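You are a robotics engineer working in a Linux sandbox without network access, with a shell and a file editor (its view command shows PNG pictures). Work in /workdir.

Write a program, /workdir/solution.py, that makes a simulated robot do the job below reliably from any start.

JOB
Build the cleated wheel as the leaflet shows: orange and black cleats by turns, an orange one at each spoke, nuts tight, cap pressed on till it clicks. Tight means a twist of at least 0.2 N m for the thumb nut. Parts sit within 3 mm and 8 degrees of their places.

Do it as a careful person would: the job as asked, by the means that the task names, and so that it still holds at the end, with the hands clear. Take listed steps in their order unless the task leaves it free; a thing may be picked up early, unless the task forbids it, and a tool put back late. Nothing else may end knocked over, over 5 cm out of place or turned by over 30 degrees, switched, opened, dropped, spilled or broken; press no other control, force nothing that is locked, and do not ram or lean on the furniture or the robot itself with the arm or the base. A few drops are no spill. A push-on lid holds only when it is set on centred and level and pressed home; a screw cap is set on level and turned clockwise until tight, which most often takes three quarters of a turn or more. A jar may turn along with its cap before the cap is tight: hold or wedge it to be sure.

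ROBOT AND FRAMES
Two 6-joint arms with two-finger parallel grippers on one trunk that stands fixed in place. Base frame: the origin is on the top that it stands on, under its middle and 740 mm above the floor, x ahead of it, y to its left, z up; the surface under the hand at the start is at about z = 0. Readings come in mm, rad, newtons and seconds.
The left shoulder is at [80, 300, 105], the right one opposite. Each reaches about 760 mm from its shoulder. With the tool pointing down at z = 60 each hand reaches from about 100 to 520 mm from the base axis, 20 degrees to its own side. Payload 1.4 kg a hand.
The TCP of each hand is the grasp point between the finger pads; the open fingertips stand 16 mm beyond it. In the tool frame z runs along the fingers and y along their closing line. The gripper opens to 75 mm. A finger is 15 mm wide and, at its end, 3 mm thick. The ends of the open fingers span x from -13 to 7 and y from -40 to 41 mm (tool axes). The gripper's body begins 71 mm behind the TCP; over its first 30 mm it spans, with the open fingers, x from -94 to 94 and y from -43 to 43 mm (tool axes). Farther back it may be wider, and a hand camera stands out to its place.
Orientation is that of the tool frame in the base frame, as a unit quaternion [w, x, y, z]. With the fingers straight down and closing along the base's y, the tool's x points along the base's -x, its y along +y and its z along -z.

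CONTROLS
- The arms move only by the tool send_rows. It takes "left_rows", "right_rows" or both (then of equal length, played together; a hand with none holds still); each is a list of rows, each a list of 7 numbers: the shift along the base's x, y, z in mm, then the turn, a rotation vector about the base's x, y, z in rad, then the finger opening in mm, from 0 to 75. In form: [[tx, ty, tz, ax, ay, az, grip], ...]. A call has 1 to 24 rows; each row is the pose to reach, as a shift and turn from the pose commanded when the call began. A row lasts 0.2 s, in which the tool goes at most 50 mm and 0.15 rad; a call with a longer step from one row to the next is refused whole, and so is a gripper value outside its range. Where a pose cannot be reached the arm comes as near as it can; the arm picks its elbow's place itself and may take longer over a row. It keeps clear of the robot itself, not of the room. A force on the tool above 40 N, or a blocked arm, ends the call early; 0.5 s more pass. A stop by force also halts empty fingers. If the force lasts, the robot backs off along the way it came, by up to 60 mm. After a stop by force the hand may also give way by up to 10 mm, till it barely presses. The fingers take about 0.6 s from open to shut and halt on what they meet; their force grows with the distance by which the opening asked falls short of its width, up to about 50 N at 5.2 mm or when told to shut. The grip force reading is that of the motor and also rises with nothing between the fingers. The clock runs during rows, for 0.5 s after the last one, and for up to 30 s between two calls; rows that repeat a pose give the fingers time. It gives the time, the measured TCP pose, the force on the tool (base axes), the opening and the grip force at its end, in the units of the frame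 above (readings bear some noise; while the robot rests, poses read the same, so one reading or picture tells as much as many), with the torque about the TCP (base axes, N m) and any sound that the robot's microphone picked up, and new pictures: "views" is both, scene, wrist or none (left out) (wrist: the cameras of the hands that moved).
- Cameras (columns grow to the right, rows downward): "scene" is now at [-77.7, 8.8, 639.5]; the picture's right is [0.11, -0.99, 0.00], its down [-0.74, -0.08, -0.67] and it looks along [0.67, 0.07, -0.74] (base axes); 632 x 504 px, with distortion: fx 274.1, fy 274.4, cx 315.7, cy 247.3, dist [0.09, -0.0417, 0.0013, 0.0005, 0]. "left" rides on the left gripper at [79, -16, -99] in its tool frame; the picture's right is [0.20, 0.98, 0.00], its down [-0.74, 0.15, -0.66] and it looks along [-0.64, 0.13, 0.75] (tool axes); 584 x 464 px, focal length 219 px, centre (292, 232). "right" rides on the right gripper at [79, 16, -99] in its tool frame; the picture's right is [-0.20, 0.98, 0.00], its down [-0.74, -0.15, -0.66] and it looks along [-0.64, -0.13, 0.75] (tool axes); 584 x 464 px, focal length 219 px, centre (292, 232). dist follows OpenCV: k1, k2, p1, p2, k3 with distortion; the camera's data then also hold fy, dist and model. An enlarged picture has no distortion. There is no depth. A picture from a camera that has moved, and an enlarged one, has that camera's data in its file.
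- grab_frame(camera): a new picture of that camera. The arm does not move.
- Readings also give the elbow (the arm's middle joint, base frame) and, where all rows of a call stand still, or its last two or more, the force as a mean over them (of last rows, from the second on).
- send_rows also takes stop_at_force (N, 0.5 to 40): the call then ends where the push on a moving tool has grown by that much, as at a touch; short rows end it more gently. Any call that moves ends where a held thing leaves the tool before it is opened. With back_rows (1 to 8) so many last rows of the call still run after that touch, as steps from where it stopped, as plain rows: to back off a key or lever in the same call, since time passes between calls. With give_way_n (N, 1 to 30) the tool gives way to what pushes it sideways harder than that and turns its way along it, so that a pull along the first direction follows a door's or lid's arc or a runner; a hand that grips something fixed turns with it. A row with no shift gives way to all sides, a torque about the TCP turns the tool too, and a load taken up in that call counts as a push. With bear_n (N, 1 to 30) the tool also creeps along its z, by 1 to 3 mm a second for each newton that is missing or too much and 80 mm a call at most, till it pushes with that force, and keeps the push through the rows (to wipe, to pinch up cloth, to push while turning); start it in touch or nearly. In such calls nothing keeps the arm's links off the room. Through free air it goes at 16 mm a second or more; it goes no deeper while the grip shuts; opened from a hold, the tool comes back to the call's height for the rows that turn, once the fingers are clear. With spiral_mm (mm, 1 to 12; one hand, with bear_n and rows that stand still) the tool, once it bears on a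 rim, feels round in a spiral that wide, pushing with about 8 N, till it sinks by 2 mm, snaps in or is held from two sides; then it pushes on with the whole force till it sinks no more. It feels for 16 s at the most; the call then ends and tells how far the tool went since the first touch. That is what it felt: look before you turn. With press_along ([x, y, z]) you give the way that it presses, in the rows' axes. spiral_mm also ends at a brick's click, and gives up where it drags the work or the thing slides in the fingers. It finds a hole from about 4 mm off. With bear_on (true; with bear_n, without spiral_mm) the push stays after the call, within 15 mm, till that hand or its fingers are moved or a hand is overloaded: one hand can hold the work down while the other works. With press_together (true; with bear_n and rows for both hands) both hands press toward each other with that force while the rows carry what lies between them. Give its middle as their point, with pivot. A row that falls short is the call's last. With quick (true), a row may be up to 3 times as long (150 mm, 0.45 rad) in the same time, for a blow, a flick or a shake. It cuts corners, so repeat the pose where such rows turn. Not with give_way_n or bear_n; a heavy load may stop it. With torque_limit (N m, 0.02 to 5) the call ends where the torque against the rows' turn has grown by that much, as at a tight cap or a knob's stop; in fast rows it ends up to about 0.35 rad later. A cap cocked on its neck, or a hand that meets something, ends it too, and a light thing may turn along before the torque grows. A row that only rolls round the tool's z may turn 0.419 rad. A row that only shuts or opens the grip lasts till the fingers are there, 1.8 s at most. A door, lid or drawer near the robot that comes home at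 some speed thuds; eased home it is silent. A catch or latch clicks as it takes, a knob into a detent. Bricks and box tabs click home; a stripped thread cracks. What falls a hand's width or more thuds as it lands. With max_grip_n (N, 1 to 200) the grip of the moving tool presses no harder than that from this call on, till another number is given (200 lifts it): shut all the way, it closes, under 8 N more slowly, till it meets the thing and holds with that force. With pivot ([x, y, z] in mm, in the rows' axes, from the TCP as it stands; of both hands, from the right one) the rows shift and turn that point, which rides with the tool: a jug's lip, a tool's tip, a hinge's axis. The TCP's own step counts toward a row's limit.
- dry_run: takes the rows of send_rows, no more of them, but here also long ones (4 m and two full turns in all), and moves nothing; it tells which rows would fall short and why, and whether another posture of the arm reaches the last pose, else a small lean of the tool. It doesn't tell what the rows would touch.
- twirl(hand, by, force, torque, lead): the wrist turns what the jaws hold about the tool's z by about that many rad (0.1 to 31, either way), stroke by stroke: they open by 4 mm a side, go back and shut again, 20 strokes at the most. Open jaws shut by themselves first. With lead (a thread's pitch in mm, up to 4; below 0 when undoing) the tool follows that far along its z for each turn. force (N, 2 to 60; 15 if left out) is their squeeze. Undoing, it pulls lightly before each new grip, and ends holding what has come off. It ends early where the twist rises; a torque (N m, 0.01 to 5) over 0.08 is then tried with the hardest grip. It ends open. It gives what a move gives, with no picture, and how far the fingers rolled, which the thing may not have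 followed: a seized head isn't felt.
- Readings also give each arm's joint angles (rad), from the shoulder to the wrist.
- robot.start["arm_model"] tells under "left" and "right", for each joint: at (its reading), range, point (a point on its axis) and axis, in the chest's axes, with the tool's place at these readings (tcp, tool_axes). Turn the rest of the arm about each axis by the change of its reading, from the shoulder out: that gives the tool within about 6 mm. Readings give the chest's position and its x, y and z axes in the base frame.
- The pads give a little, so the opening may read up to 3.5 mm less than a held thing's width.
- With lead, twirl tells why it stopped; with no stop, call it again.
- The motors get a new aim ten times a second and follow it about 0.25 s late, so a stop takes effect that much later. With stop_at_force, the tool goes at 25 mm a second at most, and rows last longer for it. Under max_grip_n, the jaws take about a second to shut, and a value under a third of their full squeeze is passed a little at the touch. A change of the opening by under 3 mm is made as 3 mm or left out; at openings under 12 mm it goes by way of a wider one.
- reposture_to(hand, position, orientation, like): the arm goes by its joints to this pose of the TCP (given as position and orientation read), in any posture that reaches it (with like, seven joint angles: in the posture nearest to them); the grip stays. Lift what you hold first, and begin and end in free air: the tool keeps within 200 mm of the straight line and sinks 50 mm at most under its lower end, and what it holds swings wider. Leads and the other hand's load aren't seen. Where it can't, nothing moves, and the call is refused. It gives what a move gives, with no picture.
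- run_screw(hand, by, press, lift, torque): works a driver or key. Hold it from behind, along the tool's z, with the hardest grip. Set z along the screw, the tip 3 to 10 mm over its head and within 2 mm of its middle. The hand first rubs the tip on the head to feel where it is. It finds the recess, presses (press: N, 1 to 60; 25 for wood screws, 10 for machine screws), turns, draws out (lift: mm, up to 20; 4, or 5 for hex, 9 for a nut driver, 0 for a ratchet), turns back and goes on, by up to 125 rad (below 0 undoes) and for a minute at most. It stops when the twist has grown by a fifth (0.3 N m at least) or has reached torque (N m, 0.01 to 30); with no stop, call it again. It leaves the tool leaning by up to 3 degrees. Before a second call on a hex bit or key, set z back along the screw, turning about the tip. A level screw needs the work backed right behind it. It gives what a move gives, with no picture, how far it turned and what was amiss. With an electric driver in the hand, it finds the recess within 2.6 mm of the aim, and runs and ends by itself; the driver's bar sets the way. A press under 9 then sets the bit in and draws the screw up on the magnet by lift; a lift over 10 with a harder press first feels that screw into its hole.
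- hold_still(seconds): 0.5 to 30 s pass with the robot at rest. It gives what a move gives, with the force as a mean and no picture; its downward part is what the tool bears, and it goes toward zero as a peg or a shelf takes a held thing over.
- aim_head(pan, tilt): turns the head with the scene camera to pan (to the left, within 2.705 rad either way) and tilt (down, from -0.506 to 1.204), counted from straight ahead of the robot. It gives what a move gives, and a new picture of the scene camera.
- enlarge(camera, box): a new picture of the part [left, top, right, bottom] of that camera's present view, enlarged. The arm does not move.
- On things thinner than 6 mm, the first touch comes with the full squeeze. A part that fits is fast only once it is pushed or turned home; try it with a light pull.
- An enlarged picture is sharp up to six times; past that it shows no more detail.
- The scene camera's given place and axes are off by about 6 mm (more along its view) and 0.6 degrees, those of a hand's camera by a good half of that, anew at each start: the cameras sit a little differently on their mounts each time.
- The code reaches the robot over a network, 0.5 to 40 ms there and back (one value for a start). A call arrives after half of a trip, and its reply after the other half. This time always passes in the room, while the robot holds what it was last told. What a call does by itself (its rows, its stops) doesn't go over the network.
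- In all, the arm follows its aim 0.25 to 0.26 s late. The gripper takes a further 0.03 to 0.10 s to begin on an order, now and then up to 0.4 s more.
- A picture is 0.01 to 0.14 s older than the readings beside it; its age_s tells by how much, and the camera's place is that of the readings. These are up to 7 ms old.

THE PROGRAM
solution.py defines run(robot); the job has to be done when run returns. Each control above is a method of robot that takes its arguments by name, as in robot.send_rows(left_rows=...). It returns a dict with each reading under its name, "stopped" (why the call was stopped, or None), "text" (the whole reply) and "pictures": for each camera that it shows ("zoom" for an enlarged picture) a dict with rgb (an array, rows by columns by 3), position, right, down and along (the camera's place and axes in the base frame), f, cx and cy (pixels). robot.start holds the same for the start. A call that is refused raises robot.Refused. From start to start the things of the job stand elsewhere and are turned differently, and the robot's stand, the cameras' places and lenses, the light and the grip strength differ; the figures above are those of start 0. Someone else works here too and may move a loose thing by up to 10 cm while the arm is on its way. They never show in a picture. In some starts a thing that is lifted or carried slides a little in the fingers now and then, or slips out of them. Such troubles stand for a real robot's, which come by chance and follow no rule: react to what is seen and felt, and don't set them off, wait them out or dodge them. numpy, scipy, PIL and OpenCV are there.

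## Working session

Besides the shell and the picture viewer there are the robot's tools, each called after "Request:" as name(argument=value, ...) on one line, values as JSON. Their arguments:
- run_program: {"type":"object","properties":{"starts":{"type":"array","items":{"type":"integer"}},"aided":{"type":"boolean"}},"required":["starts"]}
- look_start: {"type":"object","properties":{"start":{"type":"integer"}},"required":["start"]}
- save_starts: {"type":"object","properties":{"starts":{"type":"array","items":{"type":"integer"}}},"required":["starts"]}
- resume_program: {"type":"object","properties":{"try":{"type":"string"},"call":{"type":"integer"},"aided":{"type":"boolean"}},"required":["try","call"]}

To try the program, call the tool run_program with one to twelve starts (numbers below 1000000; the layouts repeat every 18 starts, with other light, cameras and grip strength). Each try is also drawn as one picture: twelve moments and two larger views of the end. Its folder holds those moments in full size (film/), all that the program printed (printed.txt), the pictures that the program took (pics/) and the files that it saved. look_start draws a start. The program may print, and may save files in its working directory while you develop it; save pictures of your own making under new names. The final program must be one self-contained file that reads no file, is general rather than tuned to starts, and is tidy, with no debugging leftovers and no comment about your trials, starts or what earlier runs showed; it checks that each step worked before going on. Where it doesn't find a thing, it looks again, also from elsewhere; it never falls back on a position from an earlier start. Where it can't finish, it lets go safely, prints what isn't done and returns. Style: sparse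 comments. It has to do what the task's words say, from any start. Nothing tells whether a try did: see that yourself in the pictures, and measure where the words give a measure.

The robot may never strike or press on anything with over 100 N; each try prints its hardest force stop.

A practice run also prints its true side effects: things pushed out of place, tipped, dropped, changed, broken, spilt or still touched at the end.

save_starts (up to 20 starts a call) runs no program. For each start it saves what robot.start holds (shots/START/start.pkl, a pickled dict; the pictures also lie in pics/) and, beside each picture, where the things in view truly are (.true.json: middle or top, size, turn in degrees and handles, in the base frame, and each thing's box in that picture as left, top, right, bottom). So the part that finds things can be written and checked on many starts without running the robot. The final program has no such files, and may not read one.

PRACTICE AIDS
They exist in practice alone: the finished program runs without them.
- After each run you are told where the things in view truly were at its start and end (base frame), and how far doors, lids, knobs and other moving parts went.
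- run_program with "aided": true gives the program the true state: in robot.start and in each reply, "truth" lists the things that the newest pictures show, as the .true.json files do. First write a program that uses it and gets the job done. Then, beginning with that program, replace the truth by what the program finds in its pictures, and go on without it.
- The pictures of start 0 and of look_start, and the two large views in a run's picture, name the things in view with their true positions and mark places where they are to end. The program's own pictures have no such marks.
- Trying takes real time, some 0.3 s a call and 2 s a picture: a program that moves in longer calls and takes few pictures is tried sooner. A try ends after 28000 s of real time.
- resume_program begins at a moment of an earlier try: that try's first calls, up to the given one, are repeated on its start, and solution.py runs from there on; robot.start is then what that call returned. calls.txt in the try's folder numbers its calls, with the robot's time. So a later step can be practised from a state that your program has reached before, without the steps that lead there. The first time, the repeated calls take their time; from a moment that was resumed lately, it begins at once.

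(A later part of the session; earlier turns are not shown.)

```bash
        shape, arm, silhouettes = part.shape, self.nearest_arm(point), []

        def picture(eye):
            view = eye.zoom(point, shape.reach + 35)
            mask = np.where(self.likeness(view, eye, shape), view.mask(shape.colours[0][0]), 0.4)
            silhouettes.append((view, eye.at(), mask))

        picture(self.head)
        for side in (1, -1):
            if self.face(arm, point, 170 + shape.reach, side * arm.sign, 0.45 * side):
                picture(arm.eye)
        attitudes = Rotation.random(120, random_state=RANDOM).as_matrix() if not shape.big else rot(np.outer(angles(60), Z))
        poses = climb(shape, pose(attitudes, point) @ shift(-shape.middle), silhouettes)[:30]
        sigma = [4, 4, 4, 0.06, 0.06, 0.1] if shape.big else [2, 2, 2, 0.08, 0.08, 0.08]
        part.put(poses[0], sigma)
        views = [(self.frame(arm.eye, part, 10), arm.eye), (silhouettes[0][0], self.head)]
        self.choose(part, poses, sigma, views)
        part.found = max([self.measure(view, eye, part) for view, eye in views]) > 0.4 and not self.taken(part)

    def find_fallen(self, part, eye, view, tried):
        shape, colour, camera = part.shape, part.shape.colours[0][0], eye.at()
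        pattern = [(colour, 10, np.vstack([circle(shape.reach * share) for share in (0.15, 0.4 if not shape.big else 0.9)])),
                   ('not ' + colour, 10, circle(shape.reach + 14))]
        points = []
        for T in spots(view, camera, pattern, [0], self.likeness(view, eye, shape), 2):
            ray = np.linspace(T[:3, 3] + 10 * Z, camera[:3, 3], 150)[:100]
            points.append(ray[self.in_sight(view, eye, ray).argmax()])
        for point in points:
            if not part.found and sum(norm(point - other) < 25 for other in tried) < 2:
                tried.append(point)
                self.locate(part, point)

    def search(self, parts):
        """Looks for parts with the head, then with the hands' cameras wherever the table has been seen least."""
        within = (abs(apply(inv(self.table), GRID)[..., :2]) < self.table_half - 20).all(2)
        unseen = 1.0 * within * (np.min([norm(GRID - arm.base, axis=2) for arm in self.arms], 0) < 600)
        tried = []
        for azimuth in [0, 1.0, -0.6] + [None] * 12:
            eyes = [self.head]
            if azimuth is None:
                point = GRID[cheapest(-cv2.GaussianBlur(unseen, (0, 0), 8) * (distances(GRID + Z, self.solids()) > 0))]
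                unseen[norm(GRID - point, axis=2) < 80] *= 0.3
                arm = self.nearest_arm(point)
                eyes = [arm.eye, self.head] * self.face(arm, point, 280)
            else:
                for arm in self.arms:
                    self.park(arm, azimuth)
            for eye in eyes:
                view = eye.whole()
                sharp = (norm(GRID - eye.at()[:3, 3], axis=2) < 450) | (eye is self.head)
                unseen *= 1 - 0.7 * sharp * overhead(view, eye.at(), self.open_view(view, eye, SHAPES), 10)
                for part in parts:
                    if not part.found and (part.shape.big or not part.lost):
                        self.find(part, eye, view)
                    if not part.found and part.lost:
                        self.find_fallen(part, eye, view, tried)
                if all(part.found for part in parts):
                    return
        raise Trouble('cannot find the ' + ', '.join(part.shape.name for part in parts if not part.found))

    def survey(self):
        self.find(self.leaflet, self.head, self.head.first)
        for arm in self.arms:
            self.park(arm)
        self.find(self.leaflet, self.head, self.head.whole())
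        self.search([self.leaflet, self.stand, self.drum])
        for arm in self.arms:
            self.calibrate(arm)
        self.search(self.parts[3:10])
''')
open('p/8_job.py','w').write('''# ---------------------------------------------------------------- the job

NUDGED = np.array([8, 8, 0, 0, 0, 0.1])
SLIPPED = np.array([2.5, 2.5, 3, 0.07, 0.07, 0.1])
RAISED = np.array([0, 0, 10, 0, 0, 0])
GRIPPED = [0.7, 0.7, 0.4, 0.012, 0.012, 0.03]
SEATED = [0.4, 0.4, 0.3, 0.003, 0.003, 0.01]
FINGER_ROOM = 14
REGRIP_COST = 2.0
FLEX = 0.45  # mm by which the readings overstate the travel, per newton
TIGHT = 0.24  # N m, with the wrist's own friction


class Seat:
    """Where a part belongs on its holder.

    over, entry and release are heights above that place: to come in at, to first meet the holder at, to let go at.
    """

    def __init__(self, holder, T, over, entry, release=0.0, push_fit=False):
        self.holder, self.local = holder, T
        self.over, self.entry, self.release, self.push_fit = over, entry, release, push_fit

    def at(self, x=None):
        return self.holder.at(x) @ self.local


class Planner(Workspace):
    """Chooses arms and grips, and places on the table to change them at."""

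    def strain(self, arm, part, holds, poses, heights, least_room=0.05):
        """The cost per pose, symmetry and hold, with the part raised by each height; infinite where it won't do."""
        tools = np.reshape(poses, (-1, 1, 1, 4, 4)) @ part.shape.symmetry[:, None] @ holds.poses
        tilt = np.arccos(np.clip(-tools[..., 2, 2], -1, 1))
        cost, solids = np.full(tilt.shape, np.inf), self.solids(part)
        downward = np.argwhere(tilt < 1.1)
        q, room = arm.solve(up(heights)[:, None] @ tools[tuple(downward.T)])
        room = room.min(0)
        reachable = np.flatnonzero(room > least_room)
        for first in range(0, len(reachable), 500):
            n = reachable[first:first + 500]
            i = tuple(downward[n].T)
            fingers, hand = self.clearance(arm, q[0, n], holds.widths[i[2]] + FINGER_ROOM, solids)
            strain = 0.06 / room[n] + 1 / np.maximum(fingers, 0.5) + 6 / np.maximum(hand, 3) + tilt[i] * (0.5 + 2 * tilt[i])
            cost[i] = np.where((fingers > 0) & (hand > 4), strain, np.inf)
        return cost

    def picking(self, part, poses):
        """The cost per arm, pose, symmetry and grip."""
        return np.array([self.strain(arm, part, part.shape.grips, poses, [0, 15]) for arm in self.arms])

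    def seating(self, arm, part, holds, seat, least_room=0.05):
        cost = self.strain(arm, part, holds, seat.at(), [seat.release, seat.over], least_room)[0]
        return np.where(abs(holds.poses[:, 2, 2]) > np.cos(0.76), cost, np.inf)

    def finishing(self, part, seat):
        """The cost per arm and grip of going straight to the seat."""
        grips = part.shape.grips
        return np.array([self.seating(arm, part, grips, seat).min(0) + grips.costs for arm in self.arms])

    def rests(self, part):
        """Poses for the part on free places of the table, handy for either arm or for both."""
        points = GRID[::6, ::6].reshape(-1, 3)
        edge = (self.table_half - abs(apply(inv(self.table), points)[:, :2])).min(1)
        gap = np.minimum(distances(points + Z, self.solids(part, -1000), 130), edge)
        far = np.array([abs(norm((points - arm.base)[:, :2], axis=1) - 300) for arm in self.arms])
        chosen = []
        for cost in [far.max(0)] * 3 + [far[0], far[1]] * 3:
            cost = np.where(gap > part.shape.reach + 15, cost - 2 * gap, np.inf)
            if np.isfinite(cost).any():
                chosen.append(shift(points[cost.argmin()]) @ turn(Z, angles(12))[:, None] @ np.array(part.shape.rests))
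                gap[norm(points - points[cost.argmin()], axis=1) < 70] = 0
        return np.reshape(chosen, (-1, 4, 4))

    def outlook(self, part, seat, rests):
        """The cost of finishing by way of the rests: per arm and grip when held, and per rest."""
        at_rest = self.picking(part, rests).min(2)
        held = direct = self.finishing(part, seat)
        for _ in range(4):
            resting = (at_rest + held[:, None]).min((0, 2)) + REGRIP_COST
            held = np.minimum(direct, (at_rest + resting[:, None]).min(1, initial=np.inf) + part.shape.grips.costs)
        return held, resting

    def choose_grip(self, part, seat):
        picking = self.picking(part, part.at())[:, 0]
        cost = picking + self.finishing(part, seat)[:, None]
        if cost.min() > picking.min() + REGRIP_COST + 1 or np.isinf(cost.min()):
            cost = picking + self.outlook(part, seat, self.rests(part))[0][:, None]
        if np.isinf(cost.min()):
            raise Trouble(f'no way to take the {part.shape.name}')
        a, s, k = cheapest(cost)
        self.note('PLAN', part.shape.name, cost.min().round(2), self.arms[a].name, k, np.degrees(np.arccos(-part.shape.grips.poses[k][2, 2])).round())
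        return self.arms[a], part.shape.symmetry[s] @ part.shape.grips.poses[k], part.shape.grips.widths[k]

    def choose_place(self, arm, part, seat, regrip):
        """Where the held part goes next: a pose on the table, or None for its seat."""
        hold = Holds([inv(arm.holding())])
        hold.widths += arm.reading('opening') - 4
        cost, place = self.seating(arm, part, hold, seat, 0.02), None
        if regrip or np.isinf(cost.min()):
            rests = self.rests(part)
            cost = self.strain(arm, part, hold, rests, [3, 15])[..., 0] + self.outlook(part, seat, rests)[1][:, None]
            if not np.isfinite(cost).any():
                raise Trouble(f'no place to set the {part.shape.name} down')
            cost, place = cost[cheapest(cost)[0]], rests[cheapest(cost)[0]]
        part.attach(arm, np.zeros(6), inv(part.shape.symmetry[cost.argmin()]))
        return place

    def choose_pair(self, parts, seats):
        """Matches like parts to their seats and gives the pair that is hardest, while there is still most room."""
        picking = np.array([self.picking(part, part.at()).min((1, 2)) for part in parts])
        finishing = np.array([self.finishing(parts[0], seat) for seat in seats])
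        cost = np.minimum((picking[:, None] + finishing).min((2, 3)), 10)
        i, k = max(zip(*linear_sum_assignment(cost)), key=lambda pair: cost[pair] * (cost[pair] < 10))
        return parts[i], seats[k]


class Job(Planner):
    def approach(self, arm, T, opening, height):
        self.park(self.other(arm), 0.3)
        arm.opening = opening
        self.travel(arm, arm.reach(up(height) @ T))

    def pick(self, part, arm, grip, width):
        self.approach(arm, part.at() @ grip, width + FINGER_ROOM, 50)
        if part.parent is self.rack:
            self.look(arm.eye, self.rack, NUDGED)
        for height in (22, 0):
            if not self.look(arm.eye, part, part.in_own_axes(NUDGED)):
                part.lose()
                raise Trouble(f'the {part.shape.name} is not where it was')
            arm.glide(up(height) @ part.at() @ grip)
        self.look(arm.eye, part)
        arm.creep(part.at() @ grip, 10 * Z, 1.5)
        arm.grip(0)
        if abs(arm.reading('opening') - width + 1.2) > 3.5:
            raise Trouble(f'missed the {part.shape.name}')
        part.attach(arm, GRIPPED)
        part.local = shift(-Y * (part.local @ grip)[1, 3]) @ part.local
        arm.held = part
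        arm.glide(up(60) @ arm.at())
        self.look(arm.eye, part, SLIPPED)

    def let_go(self, arm, T, sigma, holder=None):
        arm.grip(arm.reading('opening') + 11)
        arm.held.put(T, sigma, holder)
        arm.held = None
        arm.glide(up(50) @ arm.at())
        self.belief.fade(arm.slack, 0, SLACK)

    def set_down(self, arm, part, T):
        self.note('SETDOWN', T[:3].round(2).tolist())
        self.travel(arm, arm.reach(up(50) @ T @ inv(arm.holding())))
        self.look(arm.eye, part, SLIPPED)
        arm.carry(up(10) @ T)
        self.look(arm.eye, part, SLIPPED)
        arm.carry(up(-3) @ T, 20, push=0)
        self.let_go(arm, T, np.zeros(6))
        part.blur(part.in_own_axes([2, 2, 0.5, 0.01, 0.01, 0.05]))

    def look_at_wheel(self, eye):
        view = self.frame(eye, self.stand, 0)
        for part in (self.stand, self.drum, self.plate):
            if part.seat or part is self.stand:
                self.measure(view, eye, part)

    def miss(self, arm, part, seat, both_eyes=True):
        """Looks how far the held part is from its seat."""
        part.blur([0.15, 0.15, 0.15, 0.003, 0.003, 0.005])
        self.look_at_wheel(arm.eye)
        if not self.look(arm.eye, part, SLIPPED):
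            self.look(arm.eye, part, 2.5 * SLIPPED)
        if both_eyes and self.in_sight(self.head.first, self.head, apply(part.at(), part.shape.body), part).mean() > 0.3:
            self.look(self.head, part)
        miss = untwist(part.seen_from(seat)())
        self.note('miss', miss * (1, 1, 1, 1000, 1000, 1000))
        return miss

    def align(self, arm, part, seat, goal, tolerance):
        for n in range(4):
            miss = self.miss(arm, part, seat, n == 0) - np.r_[goal, 0, 0, 0]
            if abs(miss[2]) < 3.5 and norm(miss[:2]) < (1.5 + 0.2 * n) * tolerance:
                return
            if norm(miss[:3]) > 4 or norm(miss[3:]) > 0.02 or norm(miss[:2]) > 1.5:
                arm.carry(seat.at() @ shift(goal), 40)
            arm.creep(seat.at() @ shift(goal) @ inv(arm.holding()), arm.holding()[:3, 3], tolerance)

    def sink(self, arm, seat, contact, most):
        """Pushes down along the seat's axis, harder whenever nothing gives. contact is the part's pose in the tool."""
        def height():
            return (inv(seat.at()) @ arm.at() @ contact)[2, 3]

        force = 0
        while force <= most and not arm.snapped and height() > -3 - FLEX * (force + 5):
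            before = height()
            arm.glide(seat.at() @ up(before - 6) @ inv(contact), 20, push=force)
            self.note('SINK', force, height().round(1), arm.reading('contact_force'))
            force += 3 * (before - height() < 3)
        arm.bear(arm.q, 0)

    def insert(self, arm, part, seat):
        self.travel(arm, arm.reach(seat.at() @ up(seat.over + 10) @ inv(arm.holding())))
        self.align(arm, part, seat, seat.over * Z, 3)
        caught = max(seat.entry - 12, (seat.entry + seat.release) / 2)
        for attempt in range(8):
            offset = level([polar(0.6 * np.sqrt(max(attempt - 1, 0)), 2.4 * attempt)], 0)[0]
            arm.carry(seat.at() @ shift(offset + (seat.entry + 5) * Z), 40)
            self.belief.fade(arm.slack, attempt == 0, SLACK)
            self.align(arm, part, seat, offset + (seat.entry + 4.5) * Z, 0.5)
            arm.carry(seat.at() @ shift(offset + (seat.entry - 12) * Z), 20, push=0)
            self.note('PECK', untwist(part.seen_from(seat)()) * (1, 1, 1, 1000, 1000, 1000))
            if seat.push_fit:
                self.sink(arm, seat, arm.holding(), 18)
            elif seat.release + 2 < part.seen_from(seat)()[2, 3] < seat.entry - 6.5:
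                arm.carry(seat.at() @ up(seat.release - 4), 30, push=0)
            self.belief.blur(arm.slack, [1.5, 1.5, 2.5, 0.012, 0.012, 0.012])
            miss = self.miss(arm, part, seat)
            if arm.snapped or miss[2] < caught or seat.push_fit and norm(miss[:2]) < 1 and miss[2] < seat.entry - 1:
                break
            if abs(miss[2] - seat.entry) < 3:
                # It stands on the rim, which tells its height and so its depth in the picture.
                on_rim = up(seat.entry - 0.2 - miss[2]) @ twist(miss)
                self.belief.update(part.seen_from(seat), on_rim, covariance([1e3, 1e3, 0.3, 10, 10, 10]))
                self.note('RIM', untwist(part.seen_from(seat)()) * (1, 1, 1, 1000, 1000, 1000))
        else:
            raise Trouble(f'the {part.shape.name} does not go in')
        part.seat = seat
        self.let_go(arm, seat.local @ up(seat.release * (part.shape is NUT)), SEATED, seat.holder)

    def height(self, part):
        """Looks how high a part stands on its seat."""
        arm = min(self.arms, key=lambda arm: norm(arm.at()[:3, 3] - part.middle()))
        for roll in (None, 0):
            if roll is None or self.face(arm, part.middle(), 200, roll):
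                self.look_at_wheel(arm.eye)
                if sum(self.look(eye, part, RAISED) for eye in (arm.eye, self.head)) > 0.45:
                    self.note('SEATED', untwist(part.seen_from(part.seat)()) * (1, 1, 1, 1000, 1000, 1000))
                    return part.seen_from(part.seat)()[2, 3]
        part.lose()
        raise Trouble(f'the {part.shape.name} is not in its place')

    def stroke(self, arm, nut):
        """The postures on the nut along the longest clockwise stroke."""
        T = nut.at() @ turn(Z, -angles(72))
        q, room = arm.solve(T @ NUT.grips.poses[0] @ inv(twist(self.belief.x[arm.slack])))
        fingers, hand = self.clearance(arm, q, 38, self.solids(nut))
        good = (room > 0.025) & (fingers > 1) & (hand > 10)
        lengths = [np.roll(good, -first).argmin() for first in range(72)]
        return np.roll(q, -np.argmax(lengths), 0)[:max(lengths)]

    def tighten(self, nut):
        """Runs a nut down with a light grip, then turns it with the full grip till the twist shows that it is tight."""
        arm = max(self.arms, key=lambda arm: len(self.stroke(arm, nut)) - norm(nut.middle() - arm.base) / 100)
        q = self.stroke(arm, nut)
        if len(q) < 10:
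            raise Trouble('no room to turn a thumb nut')
        grip = inv(nut.at()) @ arm.chain(q[len(q) // 2])[-1]
        self.approach(arm, nut.at() @ grip, 38, 30)
        self.look_at_wheel(arm.eye)
        arm.glide(nut.at() @ grip)
        down = False
        for _ in range(6 + 500 // len(q)):
            q = self.stroke(arm, nut)
            arm.follow(q[abs(q[:, 5] - arm.joints()[5]).argmin()::-1], rate=1.6)
            arm.grip(0, 200 if down else 30)
            twists = []
            for posture in q[1:9 * down]:
                arm.follow([posture], push=0)
                twists.append(arm.reading('moment')[2])
            if down:
                self.note('TWISTS', np.array(twists), arm.reading('grip_force'))
            if down and np.mean(twists[-5:]) > TIGHT:
                arm.grip(38)
                arm.glide(up(50) @ arm.at())
                return
            arm.follow(q[8 * down:], push=0, rate=1.6)
            down = arm.reading('moment')[2] > 0.11
            self.note('STROKE', len(q), arm.reading('moment'), nut.seen_from(nut.seat)()[2, 3].round(1))
            nut.local = nut.local @ up(-np.clip(nut.seen_from(nut.seat)()[2, 3], 0, (len(q) - 1) / 72))
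            arm.grip(36)
        raise Trouble('a thumb nut does not get tight')

    def press(self, part):
        """Presses a part down its seat with the fingertips."""
        pushes = part.shape.pushes
        cost = np.array([self.strain(arm, part, pushes, part.at(), [5, 10])[0] + pushes.costs for arm in self.arms])
        if np.isinf(cost.min()):
            raise Trouble(f'no room to press the {part.shape.name}')
        a, s, k = cheapest(cost)
        arm, push = self.arms[a], part.shape.symmetry[s] @ pushes.poses[k]
        self.approach(arm, part.at() @ push, pushes.widths[k], 25)
        self.look_at_wheel(arm.eye)
        arm.glide(up(6) @ part.at() @ push, 40)
        arm.creep(up(6) @ part.at() @ push, TIP * Z, 0.7)
        self.sink(arm, part.seat, inv(push), 33 if part.seat.push_fit else 6)
        arm.glide(up(40) @ arm.at())
        arm.grip(50)

    def settle(self, part):
        """Checks a part that was let go on its seat, and brings it home."""
        if part.shape is NUT:
            self.height(part)
            self.tighten(part)
        for _ in range(4):
            if self.height(part) < 2 and (part is not self.cap or any(arm.snapped for arm in self.arms)):
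                return
            self.press(part)
        raise Trouble(f'the {part.shape.name} does not go home')

    def back_off(self, part, seat):
        """Gets the hands clear after a trouble. A part that has left the fingers over its seat may have dropped in."""
        for arm in self.arms:
            if arm.held:
                arm.grip(0)
            if arm.held and arm.reading('opening') < 3:
                arm.held = None
                self.check_seat(part, seat, seat.over + 15) or part.lose()
            if arm.at()[2, 3] < 200:
                if not arm.held:
                    arm.grip(arm.reading('opening') + 10)
                arm.glide(up(50) @ arm.at())
                self.belief.fade(arm.slack, 0, SLACK)

    @staticmethod
    def check_seat(part, seat, height):
        """Takes a part that is in line with its seat, below a height, to be on it."""
        T = part.seen_from(seat)() @ part.shape.symmetry
        miss = untwist(T)
        if ((norm(miss[:, :2], axis=1) < 4) & (abs(miss[:, 2]) < height) & (norm(miss[:, 3:], axis=1) < 0.2)).any():
            part.put(seat.local, SEATED, seat.holder)
            part.seat = seat
        return part.seat

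    def bring(self, part, seat, regrip):
        if not part.found:
            self.search([part])
            self.check_seat(part, seat, seat.entry - 5)
        for _ in range(5):
            if part.seat:
                return self.settle(part)
            if part.parent not in self.arms:
                self.pick(part, *self.choose_grip(part, seat))
                regrip = False
            place = self.choose_place(part.parent, part, seat, regrip)
            if place is None:
                self.insert(part.parent, part, seat)
            else:
                self.set_down(part.parent, part, place)
        raise Trouble(f'no grip brings the {part.shape.name} to its place')

    def install(self, parts, seats):
        parts, seats = list(parts), list(seats)
        while parts:
            part, seat = self.choose_pair(parts, seats)
            for attempt in itertools.count():
                try:
                    if attempt:
                        self.back_off(part, seat)
                    self.bring(part, seat, attempt > 1)
                    break
                except Trouble as trouble:
                    self.note('TROUBLE', trouble)
                    if attempt == 6:
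                        raise
            parts.remove(part)
            seats.remove(seat)
            self.note('CK', self)

    def steps(self):
        slots = [Seat(self.drum, turn(Z, angle) @ shift(66 * X), 54, 46, 24) for angle in angles(12)]
        return [([self.drum], [Seat(self.stand, up(34), 92, 66.5)]),
                (self.cleats[:6], slots[1::2]),
                (self.cleats[6:], slots[::2]),
                ([self.plate], [Seat(self.stand, up(80), 46, 20.5)]),
                (self.nuts, [Seat(self.stand, shift((*stud, 84)), 30, 16.5, 6) for stud in STUDS]),
                ([self.bearing], [Seat(self.stand, up(84), 46, 36, push_fit=True)]),
                ([self.cap], [Seat(self.stand, up(110), 20, 9.5, push_fit=True)])]

    def build(self):
        self.survey()
        self.note('CK', self)
        for parts, seats in self.steps():
            self.install(parts, seats)

    def note(self, *words):
        pass
''')
sub('/workdir/tools/dbg.py',"f'sup {r[0]:.2f} n {len(St.last[0])}","f'sup {r[0]:.2f} col {s.coloured:.2f} n {len(St.last[0])}")
open('tools/dbg.py','a').write('''
wrap(S.Workspace,'locate',lambda s,r,part,p:log('LOCATE',part.shape.name,p.round(),part.found,part.middle().round(1),part.at()[:3,2].round(2)))
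def rest(job):
    """goes on from a checkpoint"""
    for parts,seats in job.steps():
        done=[p for p in parts if p.seat]
        job.install([p for p in parts if not p.seat],[s for s in seats if not any(np.allclose(s.local,p.seat.local) for p in done)])
''')
EOF
cat > tmp/t1.py <<'EOF'
import sys,time; sys.path.insert(0,'/workdir/tools')
import os; os.chdir('/workdir/tmp')
import dbg; from dbg import S,np
for run,n in (('034_start4',2),):
    import glob
    f=sorted(glob.glob(f'/workdir/runs/{run}/ck/*.pkl'),key=lambda f:int(f.split('/')[-1][:-4]))[1]
    job=dbg.restore(f,None); S.Job.note=lambda s,*a:print(*a)
    for parts,seats in job.steps()[1:]:
        t=time.time()
        print([job.picking(p,p.at()).min().round(2) for p in parts])
        p,s=job.choose_pair(parts,seats); print(p.middle(),time.time()-t); job.choose_grip(p,s); print(time.time()-t)
        R=job.rests(p); h,r=job.outlook(p,s,R); print('outlook',time.time()-t,R.reshape(-1,12,len(p.shape.rests),4,4)[:,0,0,:2,3].round().tolist(),r.reshape(-1,12,len(p.shape.rests)).min(1).T)
        if len(h[0])<30: print(h)
EOF
python3 tmp/t1.py
```

```text
[np.float64(0.69), np.float64(0.51), np.float64(0.42), np.float64(0.4), np.float64(0.4), np.float64(0.39)]Traceback (most recent call last):
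  File "/workdir/tmp/t1.py", line 11, in <module>
    p,s=job.choose_pair(parts,seats); print(p.middle(),time.time()-t); job.choose_grip(p,s); print(time.time()-t)
        ~~~~~~~~~~~~~~~^^^^^^^^^^^^^
  File "/workdir/p/8_job.py", line 114, in choose_pair
    i, k = max(zip(*linear_sum_assignment(cost)), key=lambda pair: cost[pair] * (cost[pair] < 10))
                    ^^^^^^^^^^^^^^^^^^^^^
NameError: name 'linear_sum_assignment' is not defined
```

```bash
cd /workdir && ls -la p tools && wc -l p/*.py && cat p/1_geometry.py
```

```text
p:
total 108
drwxr-xr-x  2 agent agent  4096 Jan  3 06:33 .
drwxr-xr-x 11 agent agent  4096 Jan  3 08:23 ..
-rw-r--r--  1 agent agent  3201 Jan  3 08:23 1_geometry.py
-rw-r--r--  1 agent agent 16488 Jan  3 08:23 2_shapes.py
-rw-r--r--  1 agent agent  9902 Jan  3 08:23 3_vision.py
-rw-r--r--  1 agent agent  4206 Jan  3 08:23 4_belief.py
-rw-r--r--  1 agent agent 11091 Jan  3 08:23 5_arm.py
-rw-r--r--  1 agent agent 10191 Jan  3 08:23 6_scene.py
-rw-r--r--  1 agent agent 10373 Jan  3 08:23 7_paths.py
-rw-r--r--  1 agent agent 19119 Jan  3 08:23 8_job.py

tools:
total 64
drwxr-xr-x  3 agent agent 4096 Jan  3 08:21 .
drwxr-xr-x 11 agent agent 4096 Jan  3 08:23 ..
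drwxr-xr-x  2 agent agent 4096 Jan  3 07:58 __pycache__
-rw-r--r--  1 agent agent 4942 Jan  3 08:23 dbg.py
-rw-r--r--  1 agent agent 3063 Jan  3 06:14 dims.py
-rw-r--r--  1 agent agent  288 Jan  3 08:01 full.py
-rw-r--r--  1 agent agent  401 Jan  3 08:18 lg.py
-rw-r--r--  1 agent agent  257 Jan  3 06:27 load.py
-rw-r--r--  1 agent agent  685 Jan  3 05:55 mont.py
-rw-r--r--  1 agent agent  237 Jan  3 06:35 ov.py
-rw-r--r--  1 agent agent 1055 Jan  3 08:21 peck.py
-rw-r--r--  1 agent agent  971 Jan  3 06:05 rect.py
-rw-r--r--  1 agent agent  639 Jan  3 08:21 seated.py
-rw-r--r--  1 agent agent  651 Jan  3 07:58 side.py
-rw-r--r--  1 agent agent  481 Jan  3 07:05 sub.py
  119 p/1_geometry.py
  350 p/2_shapes.py
  180 p/3_vision.py
  112 p/4_belief.py
  198 p/5_arm.py
  178 p/6_scene.py
  189 p/7_paths.py
  386 p/8_job.py
 1712 total
"""Builds the cleated wheel: drum, orange cleats, black cleats, clamp plate, thumb nuts, bearing, cap.

Lengths are in mm, angles in rad, poses are 4 x 4 matrices. One Kalman filter holds the errors of the arms and
cameras and the poses of the parts; it is fed by fitting the parts' edges to the pictures.
"""
import functools
import itertools

import cv2
import numpy as np
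from numpy.linalg import inv, norm, solve
from scipy.spatial.transform import Rotation

cv2.setNumThreads(1)
X, Y, Z = np.eye(3)
RANDOM = np.random.default_rng(0)


class Trouble(Exception):
    """A step did not go as planned."""


# ---------------------------------------------------------------- geometry

def rot(v):
    v = np.array(v, float)
    return Rotation.from_rotvec(v.reshape(-1, 3)).as_matrix().reshape(*v.shape, 3)


def rotvec(R):
    return Rotation.from_matrix(R.reshape(-1, 3, 3)).as_rotvec().reshape(R.shape[:-1])


def pose(R, p):
    T = np.zeros((*np.broadcast_shapes(np.shape(R)[:-2], np.shape(p)[:-1]), 4, 4))
    T[..., :3, :3], T[..., :3, 3], T[..., 3, 3] = R, p, 1
    return T


def shift(p):
    return pose(np.eye(3), p)


def up(z):
    return shift(np.multiply.outer(z, Z))


def turn(axis, angle):
    return pose(rot(np.multiply.outer(angle, axis)), (0, 0, 0))


def twist(x):
    return pose(rot(x[..., 3:]), x[..., :3])


def untwist(T):
    return np.concatenate([T[..., :3, 3], rotvec(T[..., :3, :3])], -1)


def apply(T, P):
    return np.asarray(P, float) @ T[..., :3, :3].swapaxes(-1, -2) + T[..., None, :3, 3]


def unit(v):
    return v / np.maximum(norm(v, axis=-1, keepdims=True), 1e-9)


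def polar(r, angle):
    return np.stack([r * np.cos(angle), r * np.sin(angle)], -1)


def angles(n):
    return np.arange(n) * 2 * np.pi / n


def circle(r, n=24):
    return polar(r, angles(n))


def turned(points, angle):
    return np.array(points) @ rot(Z * angle)[:2, :2].T


def box(x, y):
    return np.array([(-x, -y), (x, -y), (x, y), (-x, y), (-x, -y)])


def lattice(*axes):
    return np.array(list(itertools.product(*axes)), float)


def level(points, z):
    return np.c_[points, np.full(len(points), z)]


def dense(waypoints, n):
    legs = [np.linspace(a, b, n, endpoint=False) for a, b in zip(waypoints, waypoints[1:])]
    return np.vstack([*legs, waypoints[-1]])


def outside(a, b):
    """The signed distance from a corner, given the distances beyond its two faces."""
    return np.hypot(np.maximum(a, 0), np.maximum(b, 0)) + np.minimum(np.maximum(a, b), 0)


def distances(points, solids, limit=70.0):
    """How far the points are from the nearest solid, a box of half sizes x, y, z that is widened by r."""
    flat = np.reshape(points, (-1, 3)).astype('f4')
    gaps = np.full(len(flat), float(limit))
    for T, (x, y, z, r) in solids:
        P = abs((flat - T[:3, 3].astype('f4')) @ T[:3, :3].astype('f4')).T
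        a, b, c = P[0] - x, P[1] - y, P[2] - z
        near = np.flatnonzero((c < limit) & (a < r + limit) & (b < r + limit))
        gaps[near] = np.minimum(gaps[near], outside(outside(a[near], b[near]) - r, c[near]))
    return gaps.reshape(np.shape(points)[:-1])


def cheapest(cost):
    return np.unravel_index(np.argmin(cost), np.shape(cost))
```

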